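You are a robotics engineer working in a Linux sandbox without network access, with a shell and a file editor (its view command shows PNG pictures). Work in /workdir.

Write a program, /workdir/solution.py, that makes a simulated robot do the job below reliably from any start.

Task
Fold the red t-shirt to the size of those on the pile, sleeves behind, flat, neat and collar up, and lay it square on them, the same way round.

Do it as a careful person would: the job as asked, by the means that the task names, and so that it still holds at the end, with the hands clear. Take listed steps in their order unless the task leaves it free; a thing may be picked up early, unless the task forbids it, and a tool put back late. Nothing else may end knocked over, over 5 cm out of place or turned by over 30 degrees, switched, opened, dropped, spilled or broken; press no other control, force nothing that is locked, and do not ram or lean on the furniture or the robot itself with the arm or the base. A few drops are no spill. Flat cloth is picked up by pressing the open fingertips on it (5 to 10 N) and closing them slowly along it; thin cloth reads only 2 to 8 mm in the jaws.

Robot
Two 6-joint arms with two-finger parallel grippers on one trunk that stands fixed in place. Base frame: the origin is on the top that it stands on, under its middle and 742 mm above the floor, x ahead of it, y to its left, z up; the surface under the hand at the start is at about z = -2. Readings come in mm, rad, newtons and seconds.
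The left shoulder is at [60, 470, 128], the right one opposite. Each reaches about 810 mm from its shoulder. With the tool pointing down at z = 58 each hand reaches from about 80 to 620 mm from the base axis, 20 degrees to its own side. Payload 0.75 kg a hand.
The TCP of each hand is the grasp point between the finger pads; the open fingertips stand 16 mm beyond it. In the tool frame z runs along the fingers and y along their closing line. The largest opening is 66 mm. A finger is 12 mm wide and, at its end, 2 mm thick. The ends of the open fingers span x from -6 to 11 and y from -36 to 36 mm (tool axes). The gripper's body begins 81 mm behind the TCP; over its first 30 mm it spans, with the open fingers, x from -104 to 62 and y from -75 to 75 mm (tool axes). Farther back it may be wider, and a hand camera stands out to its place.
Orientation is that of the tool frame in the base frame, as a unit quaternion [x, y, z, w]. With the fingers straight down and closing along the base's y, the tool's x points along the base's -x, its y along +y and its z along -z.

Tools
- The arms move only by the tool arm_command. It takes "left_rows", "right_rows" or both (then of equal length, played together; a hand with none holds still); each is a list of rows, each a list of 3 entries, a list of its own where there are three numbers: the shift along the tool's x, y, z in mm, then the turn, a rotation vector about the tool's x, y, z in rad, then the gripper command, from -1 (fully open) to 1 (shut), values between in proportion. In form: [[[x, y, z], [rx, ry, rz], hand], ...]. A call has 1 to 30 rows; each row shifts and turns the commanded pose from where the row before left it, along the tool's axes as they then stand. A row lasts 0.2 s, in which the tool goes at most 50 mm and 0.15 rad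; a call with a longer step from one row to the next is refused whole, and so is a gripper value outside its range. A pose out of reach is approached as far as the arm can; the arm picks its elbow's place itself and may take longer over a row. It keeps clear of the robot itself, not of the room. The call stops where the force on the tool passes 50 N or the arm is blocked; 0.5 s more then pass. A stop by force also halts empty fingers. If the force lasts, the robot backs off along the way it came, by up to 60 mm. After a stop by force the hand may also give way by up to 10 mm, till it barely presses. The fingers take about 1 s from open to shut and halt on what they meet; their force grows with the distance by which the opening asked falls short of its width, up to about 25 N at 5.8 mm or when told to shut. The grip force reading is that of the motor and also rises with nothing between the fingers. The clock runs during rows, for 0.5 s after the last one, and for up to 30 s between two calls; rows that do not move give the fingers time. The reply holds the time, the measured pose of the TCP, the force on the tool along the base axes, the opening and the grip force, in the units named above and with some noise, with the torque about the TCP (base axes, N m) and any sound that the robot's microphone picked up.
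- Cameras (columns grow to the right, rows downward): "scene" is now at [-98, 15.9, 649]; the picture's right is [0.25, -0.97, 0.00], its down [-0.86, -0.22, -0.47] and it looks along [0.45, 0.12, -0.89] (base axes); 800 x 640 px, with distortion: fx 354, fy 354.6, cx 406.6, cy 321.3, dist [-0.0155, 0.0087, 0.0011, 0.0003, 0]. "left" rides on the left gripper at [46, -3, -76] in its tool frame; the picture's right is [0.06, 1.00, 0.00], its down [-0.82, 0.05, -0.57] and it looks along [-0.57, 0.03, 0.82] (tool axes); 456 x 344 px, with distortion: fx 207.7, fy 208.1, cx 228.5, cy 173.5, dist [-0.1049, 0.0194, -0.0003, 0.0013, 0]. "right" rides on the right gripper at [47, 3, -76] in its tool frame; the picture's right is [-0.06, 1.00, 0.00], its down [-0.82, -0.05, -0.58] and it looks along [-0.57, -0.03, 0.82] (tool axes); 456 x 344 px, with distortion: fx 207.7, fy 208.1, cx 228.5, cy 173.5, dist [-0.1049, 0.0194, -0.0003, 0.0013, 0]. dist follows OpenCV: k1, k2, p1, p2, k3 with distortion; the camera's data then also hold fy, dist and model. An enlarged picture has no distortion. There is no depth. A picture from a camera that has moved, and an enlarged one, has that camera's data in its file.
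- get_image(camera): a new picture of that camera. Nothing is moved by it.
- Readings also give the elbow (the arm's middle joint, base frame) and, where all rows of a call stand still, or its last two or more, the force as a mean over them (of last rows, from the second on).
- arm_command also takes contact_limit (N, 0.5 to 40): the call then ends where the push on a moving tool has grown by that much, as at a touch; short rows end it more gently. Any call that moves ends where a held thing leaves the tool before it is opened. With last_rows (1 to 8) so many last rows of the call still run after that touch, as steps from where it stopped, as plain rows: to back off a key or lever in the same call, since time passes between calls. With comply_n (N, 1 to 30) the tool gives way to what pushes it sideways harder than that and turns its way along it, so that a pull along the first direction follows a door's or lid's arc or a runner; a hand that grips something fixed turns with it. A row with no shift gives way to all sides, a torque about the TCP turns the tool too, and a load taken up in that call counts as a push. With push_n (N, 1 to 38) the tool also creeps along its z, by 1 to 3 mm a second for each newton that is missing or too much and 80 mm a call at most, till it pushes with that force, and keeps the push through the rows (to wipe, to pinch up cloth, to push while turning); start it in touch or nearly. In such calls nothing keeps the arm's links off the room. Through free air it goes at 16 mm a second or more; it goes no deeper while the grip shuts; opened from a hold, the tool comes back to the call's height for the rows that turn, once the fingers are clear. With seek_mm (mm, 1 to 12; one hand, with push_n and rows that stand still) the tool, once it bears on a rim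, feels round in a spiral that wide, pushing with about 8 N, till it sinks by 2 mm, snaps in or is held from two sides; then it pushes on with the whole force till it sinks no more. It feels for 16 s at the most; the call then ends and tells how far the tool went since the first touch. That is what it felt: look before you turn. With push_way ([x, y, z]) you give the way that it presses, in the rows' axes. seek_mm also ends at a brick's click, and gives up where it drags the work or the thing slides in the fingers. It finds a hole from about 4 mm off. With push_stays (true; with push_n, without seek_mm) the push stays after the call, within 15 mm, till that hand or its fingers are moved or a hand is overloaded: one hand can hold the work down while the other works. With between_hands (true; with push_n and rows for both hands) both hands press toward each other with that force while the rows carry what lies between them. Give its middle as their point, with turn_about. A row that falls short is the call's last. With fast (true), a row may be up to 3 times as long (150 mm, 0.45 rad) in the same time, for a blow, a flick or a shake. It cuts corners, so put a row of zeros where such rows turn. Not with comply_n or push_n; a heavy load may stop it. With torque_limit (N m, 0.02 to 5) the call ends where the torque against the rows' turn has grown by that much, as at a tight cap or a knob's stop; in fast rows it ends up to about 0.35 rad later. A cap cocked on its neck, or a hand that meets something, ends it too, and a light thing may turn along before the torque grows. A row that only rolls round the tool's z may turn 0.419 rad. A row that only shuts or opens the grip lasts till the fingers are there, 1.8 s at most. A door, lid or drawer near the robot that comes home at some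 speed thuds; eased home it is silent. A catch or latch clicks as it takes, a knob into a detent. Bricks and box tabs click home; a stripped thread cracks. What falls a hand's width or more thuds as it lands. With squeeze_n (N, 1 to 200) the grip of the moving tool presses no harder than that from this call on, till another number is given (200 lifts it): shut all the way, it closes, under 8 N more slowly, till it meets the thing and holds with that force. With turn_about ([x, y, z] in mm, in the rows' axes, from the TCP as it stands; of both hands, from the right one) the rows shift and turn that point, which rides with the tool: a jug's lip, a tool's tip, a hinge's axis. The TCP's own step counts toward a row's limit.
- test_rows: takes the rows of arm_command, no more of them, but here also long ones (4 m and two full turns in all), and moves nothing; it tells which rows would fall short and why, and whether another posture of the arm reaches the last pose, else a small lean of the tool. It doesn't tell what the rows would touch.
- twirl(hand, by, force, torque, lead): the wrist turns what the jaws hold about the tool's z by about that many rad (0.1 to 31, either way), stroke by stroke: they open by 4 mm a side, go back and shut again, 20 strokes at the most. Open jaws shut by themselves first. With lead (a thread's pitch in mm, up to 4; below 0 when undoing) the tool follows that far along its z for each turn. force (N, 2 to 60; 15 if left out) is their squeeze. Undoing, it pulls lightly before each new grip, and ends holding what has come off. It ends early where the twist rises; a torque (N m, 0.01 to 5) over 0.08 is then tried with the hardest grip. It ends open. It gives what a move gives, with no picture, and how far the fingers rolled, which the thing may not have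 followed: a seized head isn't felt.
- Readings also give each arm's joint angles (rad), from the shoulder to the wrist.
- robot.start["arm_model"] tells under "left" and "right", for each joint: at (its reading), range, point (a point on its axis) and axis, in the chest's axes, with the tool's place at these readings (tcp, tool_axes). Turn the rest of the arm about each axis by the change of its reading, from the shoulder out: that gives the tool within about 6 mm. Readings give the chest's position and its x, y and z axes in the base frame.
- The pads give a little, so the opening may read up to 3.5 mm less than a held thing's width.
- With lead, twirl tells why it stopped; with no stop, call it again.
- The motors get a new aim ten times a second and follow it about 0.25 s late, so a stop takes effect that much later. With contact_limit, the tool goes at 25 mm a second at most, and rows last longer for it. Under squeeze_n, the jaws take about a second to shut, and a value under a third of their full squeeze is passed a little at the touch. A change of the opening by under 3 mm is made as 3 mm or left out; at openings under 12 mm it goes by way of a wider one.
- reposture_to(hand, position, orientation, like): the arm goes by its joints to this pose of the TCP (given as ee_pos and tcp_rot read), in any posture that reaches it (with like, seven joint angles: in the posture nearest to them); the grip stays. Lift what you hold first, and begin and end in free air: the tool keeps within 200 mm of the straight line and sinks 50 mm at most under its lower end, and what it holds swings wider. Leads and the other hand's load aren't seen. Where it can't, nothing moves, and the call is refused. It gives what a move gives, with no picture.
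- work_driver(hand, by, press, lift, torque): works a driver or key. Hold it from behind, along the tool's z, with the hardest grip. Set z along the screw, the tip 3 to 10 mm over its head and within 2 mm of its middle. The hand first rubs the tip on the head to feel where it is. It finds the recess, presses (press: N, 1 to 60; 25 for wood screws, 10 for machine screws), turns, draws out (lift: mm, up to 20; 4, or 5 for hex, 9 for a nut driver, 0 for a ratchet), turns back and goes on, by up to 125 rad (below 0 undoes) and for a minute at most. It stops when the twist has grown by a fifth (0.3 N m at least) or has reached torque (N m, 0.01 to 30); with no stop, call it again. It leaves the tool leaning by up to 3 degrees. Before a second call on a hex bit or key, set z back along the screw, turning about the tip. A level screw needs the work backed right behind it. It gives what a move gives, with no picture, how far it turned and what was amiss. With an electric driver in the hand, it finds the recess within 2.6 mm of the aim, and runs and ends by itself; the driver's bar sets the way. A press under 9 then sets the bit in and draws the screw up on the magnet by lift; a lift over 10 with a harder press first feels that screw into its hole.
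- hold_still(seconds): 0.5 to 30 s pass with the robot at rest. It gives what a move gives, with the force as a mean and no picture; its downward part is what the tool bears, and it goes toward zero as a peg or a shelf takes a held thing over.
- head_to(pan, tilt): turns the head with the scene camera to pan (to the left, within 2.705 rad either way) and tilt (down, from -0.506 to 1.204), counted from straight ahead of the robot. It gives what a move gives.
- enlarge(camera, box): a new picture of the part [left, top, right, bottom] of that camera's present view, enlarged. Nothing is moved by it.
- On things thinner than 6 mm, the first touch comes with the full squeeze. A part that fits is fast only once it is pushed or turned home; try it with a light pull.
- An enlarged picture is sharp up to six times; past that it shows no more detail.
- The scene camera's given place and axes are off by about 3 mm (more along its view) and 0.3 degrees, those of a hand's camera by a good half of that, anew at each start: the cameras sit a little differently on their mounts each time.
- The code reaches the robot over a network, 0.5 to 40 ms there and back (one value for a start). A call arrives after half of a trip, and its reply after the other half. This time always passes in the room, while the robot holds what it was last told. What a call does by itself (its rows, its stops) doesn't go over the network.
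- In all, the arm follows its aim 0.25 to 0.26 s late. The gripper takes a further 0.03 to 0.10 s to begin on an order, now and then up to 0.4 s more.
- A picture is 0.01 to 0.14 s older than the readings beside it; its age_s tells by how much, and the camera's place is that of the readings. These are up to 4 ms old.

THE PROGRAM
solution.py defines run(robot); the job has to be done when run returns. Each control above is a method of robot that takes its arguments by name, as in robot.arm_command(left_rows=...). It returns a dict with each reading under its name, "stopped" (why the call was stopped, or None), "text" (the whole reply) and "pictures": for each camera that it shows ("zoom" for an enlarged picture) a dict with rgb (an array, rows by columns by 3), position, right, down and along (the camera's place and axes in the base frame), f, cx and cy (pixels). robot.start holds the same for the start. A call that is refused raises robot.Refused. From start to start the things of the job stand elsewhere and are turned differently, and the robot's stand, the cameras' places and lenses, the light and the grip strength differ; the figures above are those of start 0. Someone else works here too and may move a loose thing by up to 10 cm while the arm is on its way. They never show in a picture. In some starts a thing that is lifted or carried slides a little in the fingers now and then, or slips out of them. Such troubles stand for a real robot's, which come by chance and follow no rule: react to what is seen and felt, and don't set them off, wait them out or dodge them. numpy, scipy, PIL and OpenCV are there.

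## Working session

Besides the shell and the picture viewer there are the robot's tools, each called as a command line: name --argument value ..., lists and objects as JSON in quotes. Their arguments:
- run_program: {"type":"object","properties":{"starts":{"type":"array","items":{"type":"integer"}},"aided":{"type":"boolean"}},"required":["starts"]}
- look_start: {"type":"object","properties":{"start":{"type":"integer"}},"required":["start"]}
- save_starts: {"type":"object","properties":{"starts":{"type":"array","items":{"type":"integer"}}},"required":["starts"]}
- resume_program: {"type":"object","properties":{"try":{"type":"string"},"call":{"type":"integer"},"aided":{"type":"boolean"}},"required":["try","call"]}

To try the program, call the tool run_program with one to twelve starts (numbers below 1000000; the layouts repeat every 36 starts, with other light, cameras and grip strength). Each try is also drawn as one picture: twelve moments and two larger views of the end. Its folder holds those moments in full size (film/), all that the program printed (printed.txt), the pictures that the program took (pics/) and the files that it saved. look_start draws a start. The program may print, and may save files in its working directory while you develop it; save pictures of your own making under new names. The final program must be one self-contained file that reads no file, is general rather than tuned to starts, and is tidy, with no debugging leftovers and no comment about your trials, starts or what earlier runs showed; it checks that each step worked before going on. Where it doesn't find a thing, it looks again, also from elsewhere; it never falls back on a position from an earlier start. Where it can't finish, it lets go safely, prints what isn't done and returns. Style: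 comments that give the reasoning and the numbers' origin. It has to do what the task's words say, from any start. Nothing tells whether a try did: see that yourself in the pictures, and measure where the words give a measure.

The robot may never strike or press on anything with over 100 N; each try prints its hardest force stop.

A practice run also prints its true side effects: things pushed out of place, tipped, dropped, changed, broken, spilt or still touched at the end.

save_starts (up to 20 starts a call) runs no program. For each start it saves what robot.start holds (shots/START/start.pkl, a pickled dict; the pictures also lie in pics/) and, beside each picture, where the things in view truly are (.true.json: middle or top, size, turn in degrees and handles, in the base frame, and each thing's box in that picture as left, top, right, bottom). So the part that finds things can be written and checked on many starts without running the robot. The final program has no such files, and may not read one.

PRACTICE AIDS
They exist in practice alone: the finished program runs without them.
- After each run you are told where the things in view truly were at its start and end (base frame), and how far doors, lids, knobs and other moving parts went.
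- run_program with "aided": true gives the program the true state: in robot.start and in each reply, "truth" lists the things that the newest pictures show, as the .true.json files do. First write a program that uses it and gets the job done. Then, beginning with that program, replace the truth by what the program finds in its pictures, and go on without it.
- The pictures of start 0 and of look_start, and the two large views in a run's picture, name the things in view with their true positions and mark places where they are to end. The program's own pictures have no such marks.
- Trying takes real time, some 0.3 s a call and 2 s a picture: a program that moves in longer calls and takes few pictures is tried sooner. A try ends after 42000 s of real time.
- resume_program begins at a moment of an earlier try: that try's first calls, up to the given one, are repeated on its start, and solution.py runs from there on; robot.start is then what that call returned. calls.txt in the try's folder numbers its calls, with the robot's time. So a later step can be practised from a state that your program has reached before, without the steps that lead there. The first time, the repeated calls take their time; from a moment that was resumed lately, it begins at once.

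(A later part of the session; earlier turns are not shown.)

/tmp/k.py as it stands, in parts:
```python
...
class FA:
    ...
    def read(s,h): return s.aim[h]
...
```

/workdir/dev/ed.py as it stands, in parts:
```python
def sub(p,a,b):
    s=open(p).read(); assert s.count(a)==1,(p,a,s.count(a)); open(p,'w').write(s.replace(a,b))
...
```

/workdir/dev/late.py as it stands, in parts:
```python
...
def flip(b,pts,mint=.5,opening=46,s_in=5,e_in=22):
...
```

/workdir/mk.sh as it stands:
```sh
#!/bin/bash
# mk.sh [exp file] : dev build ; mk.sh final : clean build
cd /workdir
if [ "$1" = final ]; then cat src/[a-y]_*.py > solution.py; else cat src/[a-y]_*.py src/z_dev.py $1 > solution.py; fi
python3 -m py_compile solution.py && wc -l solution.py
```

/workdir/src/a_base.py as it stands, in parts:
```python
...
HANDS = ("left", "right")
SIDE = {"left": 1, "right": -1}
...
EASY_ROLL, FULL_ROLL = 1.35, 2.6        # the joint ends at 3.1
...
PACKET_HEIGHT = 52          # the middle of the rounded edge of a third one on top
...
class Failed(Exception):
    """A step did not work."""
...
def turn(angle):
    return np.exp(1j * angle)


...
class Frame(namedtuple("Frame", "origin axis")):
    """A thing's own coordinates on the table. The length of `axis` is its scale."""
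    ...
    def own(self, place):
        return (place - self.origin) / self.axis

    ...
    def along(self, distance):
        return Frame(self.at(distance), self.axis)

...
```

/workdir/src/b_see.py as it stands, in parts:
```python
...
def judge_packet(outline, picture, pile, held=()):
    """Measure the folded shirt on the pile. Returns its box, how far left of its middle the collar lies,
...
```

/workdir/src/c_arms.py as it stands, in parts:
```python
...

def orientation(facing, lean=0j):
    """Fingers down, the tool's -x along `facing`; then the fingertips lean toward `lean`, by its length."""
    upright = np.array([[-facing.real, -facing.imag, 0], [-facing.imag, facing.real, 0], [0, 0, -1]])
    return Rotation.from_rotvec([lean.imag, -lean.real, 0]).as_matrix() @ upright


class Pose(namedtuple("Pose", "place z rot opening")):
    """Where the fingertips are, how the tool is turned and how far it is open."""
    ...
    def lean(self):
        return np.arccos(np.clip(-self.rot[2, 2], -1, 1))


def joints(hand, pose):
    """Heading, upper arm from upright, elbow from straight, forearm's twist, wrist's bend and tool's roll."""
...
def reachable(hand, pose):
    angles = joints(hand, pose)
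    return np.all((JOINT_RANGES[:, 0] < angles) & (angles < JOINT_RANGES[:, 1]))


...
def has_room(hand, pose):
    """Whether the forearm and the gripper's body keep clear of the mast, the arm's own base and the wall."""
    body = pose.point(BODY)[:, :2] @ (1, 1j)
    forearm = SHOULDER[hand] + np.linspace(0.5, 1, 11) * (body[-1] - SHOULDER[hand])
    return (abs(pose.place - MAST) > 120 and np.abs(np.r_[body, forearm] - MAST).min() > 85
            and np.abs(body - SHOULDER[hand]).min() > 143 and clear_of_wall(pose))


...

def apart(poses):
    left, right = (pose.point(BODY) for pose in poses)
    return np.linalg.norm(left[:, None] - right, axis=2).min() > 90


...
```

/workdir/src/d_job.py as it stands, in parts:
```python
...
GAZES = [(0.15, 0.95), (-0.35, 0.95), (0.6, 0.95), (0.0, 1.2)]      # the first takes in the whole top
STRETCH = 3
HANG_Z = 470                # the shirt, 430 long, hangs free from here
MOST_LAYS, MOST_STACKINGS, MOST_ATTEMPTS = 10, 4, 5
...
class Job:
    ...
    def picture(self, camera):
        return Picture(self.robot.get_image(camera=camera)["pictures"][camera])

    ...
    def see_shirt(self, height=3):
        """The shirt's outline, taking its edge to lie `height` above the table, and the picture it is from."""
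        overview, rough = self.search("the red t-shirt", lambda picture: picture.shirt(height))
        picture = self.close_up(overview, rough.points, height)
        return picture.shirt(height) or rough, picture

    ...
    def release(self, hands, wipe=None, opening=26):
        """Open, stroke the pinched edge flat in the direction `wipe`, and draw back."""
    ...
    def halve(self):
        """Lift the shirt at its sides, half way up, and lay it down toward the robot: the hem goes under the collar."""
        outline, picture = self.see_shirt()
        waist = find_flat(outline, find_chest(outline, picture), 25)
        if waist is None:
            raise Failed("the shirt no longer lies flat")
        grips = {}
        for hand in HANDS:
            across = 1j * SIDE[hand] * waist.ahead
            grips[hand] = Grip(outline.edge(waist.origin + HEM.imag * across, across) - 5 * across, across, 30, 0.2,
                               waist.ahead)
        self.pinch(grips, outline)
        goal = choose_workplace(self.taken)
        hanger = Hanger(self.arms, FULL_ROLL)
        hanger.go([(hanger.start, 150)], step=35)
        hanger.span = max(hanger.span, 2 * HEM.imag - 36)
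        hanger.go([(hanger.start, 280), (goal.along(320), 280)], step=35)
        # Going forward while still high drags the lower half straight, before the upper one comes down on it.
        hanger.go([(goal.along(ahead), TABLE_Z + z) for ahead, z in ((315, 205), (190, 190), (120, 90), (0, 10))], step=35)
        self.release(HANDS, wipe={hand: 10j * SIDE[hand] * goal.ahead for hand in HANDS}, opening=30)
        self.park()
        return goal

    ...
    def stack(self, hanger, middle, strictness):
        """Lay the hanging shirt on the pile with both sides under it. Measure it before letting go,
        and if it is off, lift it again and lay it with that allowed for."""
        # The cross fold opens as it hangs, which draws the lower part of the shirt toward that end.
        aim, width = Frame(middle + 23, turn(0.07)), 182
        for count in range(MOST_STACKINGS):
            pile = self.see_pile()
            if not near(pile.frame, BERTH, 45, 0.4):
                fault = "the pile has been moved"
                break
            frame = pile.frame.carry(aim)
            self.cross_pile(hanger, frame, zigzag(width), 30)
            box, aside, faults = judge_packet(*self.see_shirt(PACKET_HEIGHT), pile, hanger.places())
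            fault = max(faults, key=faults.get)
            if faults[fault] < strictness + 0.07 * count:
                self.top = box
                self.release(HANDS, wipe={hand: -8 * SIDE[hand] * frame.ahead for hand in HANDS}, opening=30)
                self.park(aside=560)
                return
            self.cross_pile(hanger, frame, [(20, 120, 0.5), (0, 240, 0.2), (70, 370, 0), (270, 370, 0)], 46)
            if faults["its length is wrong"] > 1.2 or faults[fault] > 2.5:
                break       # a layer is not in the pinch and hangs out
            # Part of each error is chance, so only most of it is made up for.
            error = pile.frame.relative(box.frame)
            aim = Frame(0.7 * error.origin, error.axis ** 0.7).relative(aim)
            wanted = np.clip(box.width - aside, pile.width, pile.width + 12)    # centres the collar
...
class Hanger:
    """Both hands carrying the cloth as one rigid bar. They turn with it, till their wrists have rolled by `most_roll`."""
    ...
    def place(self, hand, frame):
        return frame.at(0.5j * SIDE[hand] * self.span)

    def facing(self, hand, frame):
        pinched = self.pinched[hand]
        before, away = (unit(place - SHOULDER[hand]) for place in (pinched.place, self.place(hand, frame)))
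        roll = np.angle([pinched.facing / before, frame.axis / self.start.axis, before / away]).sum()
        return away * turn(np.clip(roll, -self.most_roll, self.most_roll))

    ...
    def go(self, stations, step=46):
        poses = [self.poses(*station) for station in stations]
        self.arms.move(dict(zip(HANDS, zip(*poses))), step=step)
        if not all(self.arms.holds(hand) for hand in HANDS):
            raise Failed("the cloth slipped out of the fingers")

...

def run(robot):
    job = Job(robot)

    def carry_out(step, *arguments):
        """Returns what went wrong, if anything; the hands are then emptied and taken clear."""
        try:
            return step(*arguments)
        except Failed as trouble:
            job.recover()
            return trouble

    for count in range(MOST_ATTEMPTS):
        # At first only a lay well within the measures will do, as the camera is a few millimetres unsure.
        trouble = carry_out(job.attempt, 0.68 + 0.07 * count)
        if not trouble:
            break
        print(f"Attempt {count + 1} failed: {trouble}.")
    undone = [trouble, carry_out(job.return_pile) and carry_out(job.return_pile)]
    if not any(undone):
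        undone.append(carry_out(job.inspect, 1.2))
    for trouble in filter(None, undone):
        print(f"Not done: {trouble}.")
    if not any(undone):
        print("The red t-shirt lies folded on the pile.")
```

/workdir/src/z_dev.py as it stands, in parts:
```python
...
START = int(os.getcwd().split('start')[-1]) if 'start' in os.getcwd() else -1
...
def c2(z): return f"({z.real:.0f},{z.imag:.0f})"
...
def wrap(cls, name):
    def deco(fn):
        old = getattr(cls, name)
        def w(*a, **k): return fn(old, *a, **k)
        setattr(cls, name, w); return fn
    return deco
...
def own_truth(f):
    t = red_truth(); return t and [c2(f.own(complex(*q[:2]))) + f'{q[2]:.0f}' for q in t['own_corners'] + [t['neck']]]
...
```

```bash
cd /workdir && cat dev/mock.py | cut -c1-220; cat dev/mk.sh dev/ed.py
```

```text
"""kinematic mock: python3 dev/mock.py START..  (runs solution.py in /tmp/mock/000_startN)"""
import sys,os,json,glob,pickle,numpy as np,cv2
sys.path.insert(0,'/workdir/dev')
from scipy.spatial.transform import Rotation as Rot
import lib
AC=np.linspace(-.92,.92,30)
class Mock:
    class Refused(Exception): pass
    def __init__(s,n,G):
        s.G=G; s.start=pickle.load(open(f'/workdir/shots/{n%36}/start.pkl','rb')); s.t=0; s.tw={}
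        s.p={h:np.array(s.start[h+'_ee_pos'],float) for h in lib.SH}; s.R={h:Rot.from_quat(s.start[h+'_tcp_rot']).as_matrix() for h in lib.SH}; s.g={h:-1 for h in lib.SH}
        pic=G['Picture'](s.start['pictures']['scene']); s.pile=G['find_pile'](pic); s.tub=G['find_tub'](pic); s.m=s.ras(pic.shirt(5).points); s.head=(0,1); s.k=0; s.src={}; s.top=0; s.onpile=False; s.lem=None; s.touching
    def px(s,z): z=np.asarray(z); return np.round(np.c_[(z.imag+900)/2,(z.real+300)/2]).astype(np.int32)
    def ras(s,z): return cv2.fillPoly(np.zeros((600,900),np.uint8),[s.px(z)],1)
    def tip(s,h): return s.p[h]+16*s.R[h][:,2]
    def meas(s,h): return s.p[h]+[0,0,max(0,-2-s.tip(h)[2])]
    def rep(s,stopped=None,**k):
        r=dict(stopped=stopped,text='',time=s.t,pictures={})
        for h in lib.SH: r.update({h+'_ee_pos':s.meas(h),h+'_tcp_rot':Rot.from_matrix(s.R[h]).as_quat(),h+'_contact_force':[0,0,0],h+'_opening':round(max(2.,33*(1-s.g[h])),1),h+'_grip_force':0})
        r.update(k); return r
    def held(s):
        P=[s.tip(h) for h in lib.SH]; mid=complex(*np.mean(P,0)[:2])
        if min(s.g.values())==1 and s.top>330 and P[0][2]>300: s.m*=0
        if min(s.g.values())==1 and s.top>330 and P[0][2]<70 and abs(mid-s.pile.frame.origin)<130:
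            t=s.top; s.released(list(lib.SH)); s.top=t
            if os.environ.get('BAD'): s.m=s.warp(lambda Z:Z+float(os.environ['BAD'])*np.exp(1j*np.random.rand()*6.28))[0]
    def hold_still(s,seconds): s.t+=seconds; return s.rep()
    def head_to(s,pan,tilt): s.head=(pan,tilt); s.t+=1; return s.rep()
    def warp(s,f):
        Z=np.add.outer(np.arange(600)*2-300,1j*(np.arange(900)*2-900)); q=f(Z); return cv2.remap(s.m,((q.imag+900)/2).astype(np.float32),((q.real+300)/2).astype(np.float32),0),Z
    def released(s,hs):
        G=s.G; P={h:complex(*s.tip(h)[:2]) for h in hs}; mid=np.mean(list(P.values()))
        if s.top>440 and len(hs)==2:
            ax=-1j*G['unit'](P['left']-P['right']); s.k+=1
            if mid.real>300: sh=G['mirrored'](np.array([10+230j,-40+230j,-80+157j,-300+157j]),5); s.lem=None
            else: sh=420-G['mirrored'](np.r_[9,G['HALF_SHIRT']],3); s.lem=(mid+255*ax,ax)
            s.m=s.ras(mid+ax*sh)
        elif s.top>330 and len(hs)==2:
            ax=G['unit'](P['left']-P['right']); ax*=np.sign(ax.real); sd=np.sign(G['dot'](mid-s.high,1j*ax))
            s.m=s.ras(mid+ax*(np.array([-108+90j,108+90j,108-90j,-108-90j])-85j*sd)); s.onpile=abs(mid-s.pile.frame.origin)<120; s.lem=(mid+ax*(-55-85j*sd),ax)
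        elif s.top>240 and len(hs)==2:
            ax=-1j*G['unit'](P['left']-P['right']); s.m=s.ras(mid+ax*G['mirrored'](np.array([-8+157j,40+157j,30+198j,110+243j,165+157j,200+157j,200+80j,218+51j]),4)); s.lem=(mid+50*ax,ax)
        elif s.top>440: s.m=s.ras(mid+np.array([10+150j,-300+100j,-300-100j,10-150j])); s.lem=None; s.onpile=False
        s.top=0
    def arm_command(s,contact_limit=None,**k):
        hs=[h for h in lib.SH if h+'_rows' in k]; N=len(k[hs[0]+'_rows']); assert 1<=N<=30 and all(len(k[h+'_rows'])==N for h in hs); s.t+=.5
        for i in range(N):
            s.t+=.2; rel=[]; stop=None
            for h in hs:
                d,rv,g=k[h+'_rows'][i]; f=3 if k.get('fast') else 1; assert np.linalg.norm(d)<=50*f and np.linalg.norm(rv)<=.15*f and -1<=g<=1,(d,rv,g)
                old=s.tip(h); s.p[h]=s.p[h]+s.R[h]@d; s.R[h]=s.R[h]@Rot.from_rotvec(rv).as_matrix(); t=s.tip(h)
                if g==1 and s.g[h]<1: s.src[h]=complex(*t[:2]); s.t+=1
                if g<1 and s.g[h]==1: rel.append(h); s.t+=.5
                if g==1: s.top=max(s.top,t[2])
                if g==1 and t[2]>150: s.high=np.mean([complex(*s.tip(q)[:2]) for q in lib.SH])
                s.g[h]=g; q=lib.ik(h,s.p[h],s.R[h])
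                qq=s.G['joints'](h,s.G['Pose'](complex(*t[:2]),t[2],s.R[h],0))
                if abs(qq[3]-s.tw.get(h,0))>2 and abs(qq[4])>.05: print('MOCK flip',h,t.round(),qq.round(2))
                s.tw[h]=qq[3]
                if t[2]<120 and not s.G['has_room'](h,s.G['Pose'](complex(*t[:2]),t[2],s.R[h],0)): print('MOCK no room',h,t.round())
                if q is None or qq[4]>2.2 or abs(qq[5])>3.05 or qq[1]>1.42: print('MOCK unreachable',h,t.round(),q)
                o=s.pile.frame.own(complex(*t[:2]))
                if t[2]<12 and abs(o.real)<s.pile.length/2-11.5 and abs(o.imag)<s.pile.width/2-11.5:
                    hf=s.G['Frame'](complex(*t[:2]),s.G['Pose'](0,0,s.R[h],0).facing)
                    if s.touching:
                        f0=s.touching; F=s.pile.frame; s.pile=s.pile._replace(frame=s.G['Frame'](hf.at(f0.own(F.origin)),F.axis*hf.axis/f0.axis))
                        if s.onpile: s.m=s.warp(lambda Z:f0.at(hf.own(Z)))[0]; s.lem=(hf.at(f0.own(s.lem[0])),s.lem[1]*hf.axis/f0.axis)
                    s.touching=hf
                elif h=='right': s.touching=None
                if contact_limit and t[2]<(42 if s.onpile and abs(o)<80 else -4) and not stop: stop=f"stopped in row {i+1} ({h} hand): the force on the tool changed by as much as was asked; x"
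            B=[s.tip(h)+s.G['BODY']@s.R[h].T for h in lib.SH]; gap=np.linalg.norm(B[0][:,None]-B[1],axis=2).min()
            if gap<75: print('MOCK hands near',gap.round())
            if rel: s.released(rel)
            if stop:
                for h in hs: s.p[h]=s.meas(h)
                return s.rep(stop)
        return s.rep()
    def cam(s,c):
        if s.top<440: s.held()
        if c=='scene':
            p,t=s.head; al=np.array([np.cos(p)*np.cos(t),np.sin(p)*np.cos(t),-np.sin(t)]); r=np.array([np.sin(p),-np.cos(p),0])
            return dict(position=np.array([-98.,10,649]),right=r,down=np.cross(al,r),along=al,f=354.,cx=400.,cy=320.),(800,640)
        R=s.R[c]; return dict(position=s.meas(c)+R@[46,0,-76],right=R@[0,1,0],down=R@[-.82,0,-.572],along=R@[-.572,0,.82],f=208.,cx=228.,cy=172.),(456,344)
    def render(s,c,size):
        u,v=np.meshgrid(np.arange(size[0]),np.arange(size[1])); d=((u-c['cx'])/c['f'])[...,None]*c['right']+((v-c['cy'])/c['f'])[...,None]*c['down']+c['along']
        im=np.zeros(d.shape,np.uint8)+np.uint8([200,195,180]); F=s.pile.frame; k=complex(s.pile.length,s.pile.width)/2
        tub=cv2.fillConvexPoly(np.zeros((600,900),np.uint8),cv2.convexHull(s.px(s.tub)),1); tub=cv2.erode(tub,np.ones((21,21)))
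        for m,z,col in((tub,-4,(80,140,200)),(tub,66,(80,140,200)),(s.ras(F.at(np.array([k,k.conjugate(),-k,-k.conjugate()]))),22,(90,140,85)),(s.ras(F.at(np.array([50+40j,62+40j,62-40j,50-40j]))),32,(60,100,55)),(s.m,52
            P=c['position']+d*((z-c['position'][2])/np.minimum(d[...,2:],-1e-3)); im[cv2.remap(m,((P[...,1]+900)/2).astype(np.float32),((P[...,0]+300)/2).astype(np.float32),0)>0]=col
        return dict(c,rgb=im)
    def get_image(s,camera): return s.rep(pictures={camera:s.render(*s.cam(camera))})
    def enlarge(s,camera,box):
        c,size=s.cam(camera); z=min(size[0]/(box[2]-box[0]),size[1]/(box[3]-box[1]))
        c.update(f=c['f']*z,cx=(c['cx']-(box[0]+box[2])/2)*z+400,cy=(c['cy']-(box[1]+box[3])/2)*z+320); return s.rep(pictures={'zoom':s.render(c,(800,640))})
out=sys.stdout
for n in map(int,sys.argv[1:]):
    d=f'/tmp/mock/000_start{n}'; os.system(f'rm -rf {d}; mkdir -p {d}'); os.chdir(d); G={}; exec(compile(open('/workdir/solution.py').read(),'solution.py','exec'),G)
    m=Mock(n,G); G['run'](m); sys.stdout.flush(); sys.stdout=out; print(n,'sim time',round(m.t),flush=True)
#!/bin/bash
# mock runs in parallel, short summary
for s in "$@"; do timeout 500 python3 /workdir/dev/mock.py $s >/dev/null & done; wait
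for s in "$@"; do echo -n "== $s: "; grep -vE "^(#|LOOK|PINCH|PILE|FLAT|HALF|HANG|  sight|  slack|    )" /tmp/mock/000_start$s/log.txt | sed -E 's/^DO (\S+).*/\1/; s/^PUSH.*/push/; s/^PACK (\S*) .*/[\1]/; s/lay_by_//' | cut -c1-110 | uniq | head -${N:-30} | tr '\n' ' '; echo; done
def sub(p,a,b):
    s=open(p).read(); assert s.count(a)==1,(p,a,s.count(a)); open(p,'w').write(s.replace(a,b))
def between(p,a,b,new):
    s=open(p).read(); i=s.index(a); j=s.index(b,i) if b else len(s); open(p,'w').write(s[:i]+new+s[j:])
A,B,C,J,Z=['/workdir/src/'+f for f in ('a_base.py','b_see.py','c_arms.py','d_job.py','z_dev.py')]
```

```bash
cd /workdir && cp -r src src_v037 && cat > /tmp/e.py <<'E'
exec(open('dev/ed.py').read())
sub(C,'''def orientation(facing, lean=0j):
    """Fingers down, the tool's -x along `facing`; then the fingertips lean toward `lean`, by its length."""
    upright = np.array([[-facing.real, -facing.imag, 0], [-facing.imag, facing.real, 0], [0, 0, -1]])
    return Rotation.from_rotvec([lean.imag, -lean.real, 0]).as_matrix() @ upright
''','''def leaning(lean):
    """The rotation that swings downward fingertips toward `lean`, by its length."""
    return Rotation.from_rotvec([lean.imag, -lean.real, 0]).as_matrix()


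def orientation(facing, lean=0j):
    """Fingers down, the tool's -x along `facing`; then leaning."""
    return leaning(lean) @ [[-facing.real, -facing.imag, 0], [-facing.imag, facing.real, 0], [0, 0, -1]]
''')
sub(C,'''def apart(poses):''','''def nearest_reachable(hand, pose):
    """The pose with the fingers swung as little as the reach asks. The wrist stays bent down, so it need not flip."""
    for swing, way in product(np.arange(0, 1.2, 0.06), turn(np.arange(16) * np.pi / 8)):
        swung = pose._replace(rot=pose.rot @ leaning(swing * way))
        twist, bend = joints(hand, swung)[3:5]
        if abs(twist) < 1.35 and bend > 0.15 and reachable(hand, swung) and has_room(hand, swung):
            return swung
    raise Failed(f"the {hand} hand does not reach far enough")


def apart(poses):''')
sub(J,'''def run(robot):''','''class Tenter(Hanger):
    """Both hands holding the ends of a crease taut.

    A pinch from above turns the cloth's edge up. So the hands lean toward each other, which unbends it.
    """

    def poses(self, frame, z, tilt=0, inward=1):
        turned = Rotation.from_rotvec([0, 0, np.angle(frame.axis / self.start.axis)]).as_matrix()
        return [nearest_reachable(hand, Pose(
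            self.place(hand, frame), z + self.sag[hand],
            leaning(tilt * frame.axis) @ leaning(-1j * SIDE[hand] * inward * INWARD * frame.axis) @ turned @ self.pinched[hand].rot,
            0)) for hand in HANDS]


def run(robot):''')
sub(J,'STRETCH = 3\n','STRETCH = 10\nINWARD = 1.0\n')
sub(J,'''        hanger = Hanger(self.arms, FULL_ROLL)
        hanger.span += STRETCH
        hanger.go([(hanger.start.along(-back), z) for back, z in ((20, 110), (80, 260), (100, 395))], step=35)
''','''        hanger = Tenter(self.arms, FULL_ROLL)
        hanger.span += STRETCH
        hanger.go([(hanger.start.along(-back), z, 0, inward)
                   for back, z, inward in ((5, 45, 0.6), (30, 120, 1), (110, 260, 1), (170, 395, 1))], step=35)
''')
sub(J,'''                self.release(HANDS, wipe={hand: -8 * SIDE[hand] * frame.ahead for hand in HANDS}, opening=30)
''','''                self.release(HANDS, wipe={hand: -14 * SIDE[hand] * frame.ahead for hand in HANDS}, opening=18)
''')
sub(J,'aim, width = Frame(middle + 23, turn(0.07)), 182','aim, width = Frame(middle + 14, turn(0.03)), 182')
E
python3 /tmp/e.py; cat > exp/e9.py <<'E'
INWARD = (0.7, 1.05)[START % 2]
def hang_log(s, hanger):
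    s.picture('scene'); print('HANG', STRETCH, INWARD, [f'{c2(hanger.start.own(s.arms.read(h).place))}{s.arms.read(h).z:.0f} o{s.arms.read(h).opening}' for h in HANDS], own_truth(hanger.start))
@wrap(Job, 'stack')
def _(old, s, hanger, middle, strictness):
    hang_log(s, hanger)
    old(s, hanger, middle, 9)
    D['tag'] = 'rel'; judge_packet(*s.see_shirt(PACKET_HEIGHT), s.pile); D['tag'] = ''
    raise TimeoutError
_nr = nearest_reachable
def nearest_reachable(h, p):
    q = _nr(h, p); print('    ', h, c2(p.place), round(p.z), 'swing', round(Rotation.from_matrix(p.rot.T @ q.rot).magnitude(), 2), joints(h, q).round(2)); return q
D['limit'] = 1800
E
./mk.sh exp/e9.py; bash dev/mk.sh 0 3; grep -A60 ^HALF /tmp/mock/000_start3/log.txt | cut -c1-170 | grep -v "sight"
```

```text
1570 solution.py
== 0: push corners hem halve [] [rel] Traceback (most recent call last):   File "solution.py", line 1556, in run   File "solution.py", line 1428, in run   File "solution.py", line 1421, in carry_out   File "solution.py", line 1329, in attempt   File "solution.py", line 1472, in w   File "solution.py", line 1566, in _ TimeoutError 
== 3: push corners hem halve [] [rel] Traceback (most recent call last):   File "solution.py", line 1556, in run   File "solution.py", line 1428, in run   File "solution.py", line 1421, in carry_out   File "solution.py", line 1329, in attempt   File "solution.py", line 1472, in w   File "solution.py", line 1566, in _ TimeoutError 
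HALF (-9,-1) -0 (59,2) None collar (226,2) hem-sh 8
PINCH left (286,267) out 134 facing -136 lean 0.12
PINCH right (423,137) out -46 facing 47 lean 0.67
#82 [6 101.9] pinch/approach n19 | l [284 265  29] F[0 0 0] o34.0 | r [429 143  29] F[0 0 0] o55.3  
#85 [6 102.6] _/pinch n1 | l [286 266  19] F[0 0 0] o34.0 | r [428 141  19] F[0 0 0] o55.3  
#86 [6 104.1] pinch/touch_down n9 | l [286 266  -2] F[0 0 0] o34.0 | r [428 141  -2] F[0 0 0] o55.3 stopped in row 5 (left hand): touch 
#87 [6 104.8] pinch/touch_down n5 | r [428 141  -2] F[0 0 0] o55.3 stopped in row 1 (right hand): touch 
#88 [6 105.5] _/pinch n1 | l [284 268  -2] F[0 0 0] o34.0 | r [425 135  -2] F[0 0 0] o55.3  
#91 [6 107.6] pinch/correct n8 | r [439 153  -2] F[0 0 0] o55.3  
#93 [6 111.5] pinch/shut n7 | l [288 264  -2] F[0 0 0] o2.0 | r [431 161  -2] F[0 0 0] o2.0  
     left (281,263) 45 swing 0.06 [-0.9 -0.1  2.5  1.2  0.2  0.3]
     right (432,154) 45 swing 0.06 [ 0.9  1.2  0.6  0.9  0.8 -0.2]
     left (266,243) 120 swing 0.3 [-1.1 -0.3  2.5  1.1  0.5  0.4]
     right (418,133) 120 swing 0.0 [ 0.8  1.1  0.6  1.3  1.  -0.2]
     left (219,178) 260 swing 0.0 [-1.6 -0.4  2.2  1.2  0.9  0.2]
     right (371,68) 260 swing 0.0 [ 0.8  0.7  1.   1.2  1.  -0.1]
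     left (184,129) 395 swing 0.0 [-1.7 -0.2  1.6  1.1  1.2  0.6]
     right (336,20) 395 swing 0.0 [0.7 0.5 0.8 1.1 1.2 0.2]
#94 [6 115.6] lift_halved/go n18 | l [184 129 395] F[0 0 0] o2.0 | r [336  20 395] F[0 0 0] o2.0  
HANG 10 1.05 ['(-170,94)395 o2.0', '(-170,-94)395 o2.0'] None
PILE (273,-240) -20 215x179
     left (216,-99) 400 swing 0.36 [-1.5  0.5  0.7  0.8  1.1  0.7]
     right (394,-159) 400 swing 0.0 [0.3 0.6 0.7 1.3 1.9 0. ]
#98 [6 117.7] cross_pile/go n8 | l [216 -99 400] F[0 0 0] o2.0 | r [ 394 -159  400] F[0 0 0] o2.0  
     left (147,-304) 170 swing 0.66 [-1.5  1.1  0.4  0.5  0.4  0.2]
     right (324,-364) 170 swing 0.0 [ 0.   0.4  1.6  0.5  1.9 -0.4]
#99 [7 120.4] cross_pile/go n11 | l [ 147 -304  170] F[0 0 0] o2.0 | r [ 324 -364  170] F[0 0 0] o2.0  
     left (169,-239) 85 swing 0.48 [-1.5  1.   0.9  1.   0.5 -0.4]
     right (346,-299) 85 swing 0.0 [ 0.2  0.6  1.6  0.6  1.6 -0.4]
#100 [7 121.7] cross_pile/go n4 | l [ 169 -239   85] F[0 0 0] o2.0 | r [ 346 -299   85] F[0 0 0] o2.0  
     left (194,-165) 66 swing 0.36 [-1.5  0.9  1.2  1.2  0.6 -0.7]
     right (371,-226) 66 swing 0.0 [ 0.3  0.7  1.4  0.7  1.6 -0.3]
#101 [7 122.8] cross_pile/go n3 | l [ 194 -165   66] F[0 0 0] o2.0 | r [ 371 -226   66] F[0 0 0] o2.0  
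     left (205,-131) 54 swing 0.42 [-1.5  0.8  1.4  1.3  0.5 -0.8]
     right (383,-191) 54 swing 0.0 [ 0.4  0.8  1.3  0.7  1.6 -0.2]
#102 [7 123.7] cross_pile/go n2 | l [ 205 -131   54] F[0 0 0] o2.0 | r [ 383 -191   54] F[0 0 0] o2.0  
LOOK t07 call 104 area 40 None
PACK  t07 (-2,-5) 1 219x183 col 2 L23 W5 E31 B0 J4 S3 C8 V23 None None
#105 [7 126.0] stack/release n4 | l [ 192 -127  101] F[0 0 0] o18.0 | r [ 443 -234  106] F[0 0 0] o18.0  
#106 [7 131.1] stack/park n23 | l [250 560 230] F[0 0 0] o18.0 | r [ 250 -560  230] F[0 0 0] o18.0  
LOOK t08 call 108 area 40 None
PACK rel t08 (-2,-5) 1 219x183 col 2 L23 W5 E31 B0 J4 S3 C8 V23 None None
Traceback (most recent call last):
  File "solution.py", line 1556, in run
    try: (globals().get('experiment') or _run)(Spy(robot))
         ~~~~~~~~~~~~~~~~~~~~~~~~~~~~~~~~~~~~~^^^^^^^^^^^^
  File "solution.py", line 1428, in run
    trouble = carry_out(job.attempt, 0.68 + 0.07 * count)
  File "solution.py", line 1421, in carry_out
    return step(*arguments)
  File "solution.py", line 1329, in attempt
    self.stack(*self.lift_halved(self.halve()), strictness)
    ~~~~~~~~~~^^^^^^^^^^^^^^^^^^^^^^^^^^^^^^^^^^^^^^^^^^^^^
  File "solution.py", line 1472, in w
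    def w(*a, **k): return fn(old, *a, **k)
                           ~~^^^^^^^^^^^^^^
```

run_program --starts '[0,4,8,12,20,26,3,19,23,25,29,31]' --aided true

```text
start 0: the program ran to its end; ended at 202 s after 163 calls; force stops 0; side effects: yd pile was pushed out of place; yd pile was pushed out of place; picture: runs/038_start0/film.png
truly, at the start (base frame, mm): red t-shirt middle [378.0, 158.0, 24.0], its own corners (two of the hem, then the upper outer ends) [[377.0, 177.0, -1.0], [336.0, 125.0, -1.0], [310.0, 92.0, 3.0], [423.0, 246.0, -1.0]], the middle of its top edge [270.0, 118.0, -1.0], 24% lying open; folded green t-shirt middle [299.0, -169.0, 28.0]; folded blue t-shirt middle [304.0, -161.0, 8.0]; blue washing tub middle [559.0, 587.0, 33.0], turned -7.0 degrees
truly, at the end (base frame, mm): red t-shirt middle [258.0, -258.0, 50.0], its own corners (two of the hem, then the upper outer ends) [[389.0, -262.0, 40.0], [333.0, -269.0, 40.0], [214.0, -223.0, 39.0], [279.0, -261.0, 60.0]], the middle of its top edge [349.0, -321.0, 48.0], 30% lying open; folded green t-shirt middle [289.0, -249.0, 27.0]; blue washing tub middle [559.0, 587.0, 33.0], turned -7.0 degrees; folded blue t-shirt middle [296.0, -246.0, 8.0]

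start 4: the program ran to its end; ended at 173 s after 131 calls; force stops 0; side effects: yd pile was pushed out of place; yd pile was pushed out of place; picture: runs/038_start4/film.png
truly, at the start (base frame, mm): red t-shirt middle [405.0, 105.0, 18.0], its own corners (two of the hem, then the upper outer ends) [[409.0, 123.0, -7.0], [357.0, 82.0, -6.0], [324.0, 55.0, -2.0], [468.0, 181.0, -7.0]], the middle of its top edge [291.0, 88.0, -6.0], 24% lying open; folded green t-shirt middle [328.0, -272.0, 22.0]; folded blue t-shirt middle [334.0, -267.0, 2.0]
truly, at the end (base frame, mm): red t-shirt middle [243.0, -226.0, 44.0], its own corners (two of the hem, then the upper outer ends) [[377.0, -219.0, 33.0], [348.0, -222.0, 34.0], [233.0, -134.0, 23.0], [275.0, -256.0, 47.0]], the middle of its top edge [321.0, -317.0, 50.0], 26% lying open; folded green t-shirt middle [263.0, -250.0, 21.0]; folded blue t-shirt middle [270.0, -246.0, 2.0]; blue washing tub middle [630.0, 526.0, 27.0], turned -10.0 degrees

start 8: the program ran to its end; ended at 135 s after 104 calls; force stops 0; side effects: yd pile was pushed out of place; yd pile was pushed out of place; picture: runs/038_start8/film.png
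truly, at the start (base frame, mm): red t-shirt middle [311.0, 8.0, 20.0], its own corners (two of the hem, then the upper outer ends) [[321.0, 24.0, -4.0], [258.0, 3.0, -4.0], [218.0, -12.0, 0.0], [397.0, 57.0, -4.0]], the middle of its top edge [198.0, 31.0, -4.0], 24% lying open; folded green t-shirt middle [306.0, -364.0, 24.0]; folded blue t-shirt middle [309.0, -356.0, 5.0]
truly, at the end (base frame, mm): red t-shirt middle [268.0, -234.0, 51.0], its own corners (two of the hem, then the upper outer ends) [[356.0, -234.0, 41.0], [349.0, -226.0, 36.0], [296.0, -193.0, 35.0], [297.0, -241.0, 62.0]], the middle of its top edge [373.0, -313.0, 38.0], 28% lying open; blue washing tub middle [558.0, 510.0, 30.0], turned -11.0 degrees; folded green t-shirt middle [273.0, -235.0, 24.0]; folded blue t-shirt middle [280.0, -233.0, 4.0]

start 12: the program ran to its end; ended at 234 s after 172 calls; force stops 0; side effects: yd pile was pushed out of place; yd pile was pushed out of place; picture: runs/038_start12/film.png
truly, at the start (base frame, mm): red t-shirt middle [244.0, 178.0, 20.0], its own corners (two of the hem, then the upper outer ends) [[251.0, 195.0, -4.0], [193.0, 164.0, -4.0], [156.0, 143.0, 0.0], [320.0, 241.0, -5.0]], the middle of its top edge [129.0, 182.0, -4.0], 24% lying open; folded green t-shirt middle [370.0, -252.0, 24.0]; folded blue t-shirt middle [373.0, -244.0, 4.0]; blue washing tub middle [469.0, 632.0, 30.0], turned -4.0 degrees
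truly, at the end (base frame, mm): red t-shirt middle [251.0, -237.0, 50.0], its own corners (two of the hem, then the upper outer ends) [[355.0, -252.0, 37.0], [335.0, -262.0, 36.0], [255.0, -178.0, 35.0], [292.0, -241.0, 45.0]], the middle of its top edge [342.0, -304.0, 42.0], 26% lying open; blue washing tub middle [469.0, 632.0, 30.0], turned -4.0 degrees; folded green t-shirt middle [265.0, -251.0, 23.0]; folded blue t-shirt middle [272.0, -249.0, 4.0]

start 20: the program ran to its end; ended at 202 s after 161 calls; force stops 0; side effects: yd pile was pushed out of place; yd pile was pushed out of place; picture: runs/038_start20/film.png
truly, at the start (base frame, mm): red t-shirt middle [213.0, -23.0, 20.0], its own corners (two of the hem, then the upper outer ends) [[227.0, -10.0, -5.0], [160.0, -13.0, -4.0], [118.0, -16.0, 0.0], [309.0, 2.0, -5.0]], the middle of its top edge [111.0, 30.0, -4.0], 24% lying open; folded green t-shirt middle [326.0, -415.0, 24.0]; folded blue t-shirt middle [335.0, -414.0, 4.0]; blue washing tub middle [516.0, 401.0, 29.0], turned -14.0 degrees
truly, at the end (base frame, mm): red t-shirt middle [261.0, -208.0, 52.0], its own corners (two of the hem, then the upper outer ends) [[358.0, -245.0, 36.0], [330.0, -210.0, 35.0], [290.0, -167.0, 35.0], [295.0, -217.0, 53.0]], the middle of its top edge [352.0, -282.0, 39.0], 26% lying open; blue washing tub middle [516.0, 401.0, 29.0], turned -14.0 degrees; folded green t-shirt middle [277.0, -231.0, 23.0]; folded blue t-shirt middle [284.0, -229.0, 4.0]

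start 26: the program ran to its end; ended at 178 s after 147 calls; force stops 0; side effects: yd pile was pushed out of place; yd pile was pushed out of place; picture: runs/038_start26/film.png
truly, at the start (base frame, mm): red t-shirt middle [293.0, 5.0, 17.0], its own corners (two of the hem, then the upper outer ends) [[302.0, 21.0, -7.0], [240.0, -3.0, -7.0], [201.0, -19.0, -3.0], [376.0, 58.0, -8.0]], the middle of its top edge [179.0, 23.0, -7.0], 24% lying open; folded green t-shirt middle [321.0, -345.0, 21.0]; folded blue t-shirt middle [329.0, -342.0, 1.0]
truly, at the end (base frame, mm): red t-shirt middle [422.0, 107.0, 1.0], its own corners (two of the hem, then the upper outer ends) [[265.0, 229.0, -3.0], [340.0, 68.0, -4.0], [410.0, -27.0, 16.0], [467.0, 328.0, 2.0]], the middle of its top edge [341.0, 103.0, -7.0], 51% lying open; folded green t-shirt middle [271.0, -234.0, 21.0]; folded blue t-shirt middle [278.0, -232.0, 1.0]; blue washing tub middle [627.0, 474.0, 26.0], turned -13.0 degrees

start 3: the program ran to its end; ended at 213 s after 171 calls; force stops 0; side effects: none; picture: runs/038_start3/film.png
truly, at the start (base frame, mm): red t-shirt middle [376.0, 121.0, 22.0], its own corners (two of the hem, then the upper outer ends) [[387.0, 136.0, -3.0], [322.0, 121.0, -3.0], [281.0, 110.0, 1.0], [465.0, 162.0, -3.0]], the middle of its top edge [266.0, 154.0, -3.0], 24% lying open; folded green t-shirt middle [232.0, -246.0, 26.0]; folded blue t-shirt middle [238.0, -240.0, 6.0]
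truly, at the end (base frame, mm): red t-shirt middle [364.0, 82.0, 0.0], its own corners (two of the hem, then the upper outer ends) [[165.0, 267.0, -2.0], [126.0, -33.0, 8.0], [434.0, -91.0, -3.0], [473.0, 237.0, -3.0]], the middle of its top edge [560.0, 47.0, -2.0], 92% lying open; folded green t-shirt middle [270.0, -232.0, 26.0]; folded blue t-shirt middle [276.0, -228.0, 6.0]

start 19: the program ran to its end; ended at 211 s after 169 calls; force stops 0; side effects: none; picture: runs/038_start19/film.png
truly, at the start (base frame, mm): red t-shirt middle [195.0, 25.0, 21.0], its own corners (two of the hem, then the upper outer ends) [[197.0, 44.0, -3.0], [148.0, -1.0, -3.0], [117.0, -30.0, 1.0], [254.0, 105.0, -3.0]], the middle of its top edge [82.0, 2.0, -3.0], 24% lying open; folded green t-shirt middle [223.0, -266.0, 25.0]; folded blue t-shirt middle [231.0, -263.0, 6.0]; blue washing tub middle [461.0, 475.0, 31.0], turned -7.0 degrees
truly, at the end (base frame, mm): red t-shirt middle [422.0, 140.0, 7.0], its own corners (two of the hem, then the upper outer ends) [[353.0, 276.0, 4.0], [230.0, 89.0, 9.0], [509.0, -104.0, 12.0], [401.0, 338.0, 4.0]], the middle of its top edge [380.0, 86.0, -2.0], 56% lying open; folded green t-shirt middle [268.0, -244.0, 25.0]; blue washing tub middle [461.0, 475.0, 31.0], turned -7.0 degrees; folded blue t-shirt middle [275.0, -242.0, 6.0]

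start 23: the program ran to its end; ended at 184 s after 149 calls; force stops 0; side effects: yd pile was pushed out of place; yd pile was pushed out of place; picture: runs/038_start23/film.png
truly, at the start (base frame, mm): red t-shirt middle [313.0, 13.0, 23.0], its own corners (two of the hem, then the upper outer ends) [[323.0, 29.0, -2.0], [259.0, 9.0, -2.0], [219.0, -5.0, 2.0], [400.0, 60.0, -2.0]], the middle of its top edge [201.0, 39.0, -2.0], 24% lying open; folded green t-shirt middle [160.0, -261.0, 27.0]; folded blue t-shirt middle [168.0, -257.0, 7.0]; blue washing tub middle [628.0, 490.0, 32.0], turned -16.0 degrees
truly, at the end (base frame, mm): red t-shirt middle [230.0, -236.0, 47.0], its own corners (two of the hem, then the upper outer ends) [[352.0, -234.0, 39.0], [278.0, -198.0, 39.0], [218.0, -218.0, 38.0], [257.0, -269.0, 56.0]], the middle of its top edge [333.0, -297.0, 42.0], 28% lying open; folded green t-shirt middle [272.0, -245.0, 26.0]; folded blue t-shirt middle [278.0, -241.0, 6.0]

start 25: the program ran to its end; ended at 193 s after 162 calls; force stops 0; side effects: yd pile was pushed out of place; yd pile was pushed out of place; picture: runs/038_start25/film.png
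truly, at the start (base frame, mm): red t-shirt middle [220.0, 123.0, 16.0], its own corners (two of the hem, then the upper outer ends) [[219.0, 141.0, -9.0], [179.0, 88.0, -8.0], [155.0, 54.0, -4.0], [263.0, 212.0, -9.0]], the middle of its top edge [114.0, 78.0, -8.0], 24% lying open; folded green t-shirt middle [282.0, -297.0, 20.0]; folded blue t-shirt middle [289.0, -293.0, 0.0]; blue washing tub middle [452.0, 538.0, 25.0], turned -11.0 degrees
truly, at the end (base frame, mm): red t-shirt middle [257.0, -214.0, 44.0], its own corners (two of the hem, then the upper outer ends) [[411.0, -208.0, 34.0], [342.0, -212.0, 31.0], [238.0, -122.0, 25.0], [267.0, -231.0, 62.0]], the middle of its top edge [324.0, -303.0, 54.0], 26% lying open; blue washing tub middle [452.0, 538.0, 25.0], turned -11.0 degrees; folded green t-shirt middle [287.0, -242.0, 19.0]; folded blue t-shirt middle [295.0, -240.0, 0.0]

start 29: the program ran to its end; ended at 191 s after 150 calls; force stops 0; side effects: yd pile was pushed out of place; yd pile was pushed out of place; picture: runs/038_start29/film.png
truly, at the start (base frame, mm): red t-shirt middle [295.0, 83.0, 20.0], its own corners (two of the hem, then the upper outer ends) [[297.0, 102.0, -4.0], [249.0, 56.0, -4.0], [218.0, 27.0, 0.0], [353.0, 163.0, -5.0]], the middle of its top edge [183.0, 58.0, -4.0], 24% lying open; folded green t-shirt middle [167.0, -230.0, 24.0]; folded blue t-shirt middle [170.0, -222.0, 4.0]; blue washing tub middle [441.0, 589.0, 29.0], turned -4.0 degrees
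truly, at the end (base frame, mm): red t-shirt middle [248.0, -193.0, 47.0], its own corners (two of the hem, then the upper outer ends) [[366.0, -183.0, 36.0], [292.0, -147.0, 36.0], [253.0, -184.0, 35.0], [283.0, -206.0, 54.0]], the middle of its top edge [349.0, -250.0, 37.0], 26% lying open; blue washing tub middle [441.0, 589.0, 29.0], turned -4.0 degrees; folded green t-shirt middle [273.0, -217.0, 23.0]; folded blue t-shirt middle [280.0, -213.0, 4.0]

start 31: the program ran to its end; ended at 193 s after 159 calls; force stops 0; side effects: yd pile was pushed out of place; yd pile was pushed out of place; picture: runs/038_start31/film.png
truly, at the start (base frame, mm): red t-shirt middle [393.0, -136.0, 20.0], its own corners (two of the hem, then the upper outer ends) [[398.0, -118.0, -4.0], [344.0, -158.0, -4.0], [311.0, -184.0, 0.0], [459.0, -63.0, -4.0]], the middle of its top edge [279.0, -149.0, -4.0], 24% lying open; folded green t-shirt middle [344.0, -530.0, 24.0]; folded blue t-shirt middle [352.0, -527.0, 5.0]
truly, at the end (base frame, mm): red t-shirt middle [259.0, -211.0, 47.0], its own corners (two of the hem, then the upper outer ends) [[380.0, -220.0, 39.0], [364.0, -260.0, 37.0], [239.0, -144.0, 34.0], [283.0, -222.0, 43.0]], the middle of its top edge [334.0, -282.0, 46.0], 26% lying open; folded green t-shirt middle [272.0, -230.0, 24.0]; folded blue t-shirt middle [279.0, -227.0, 4.0]
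```

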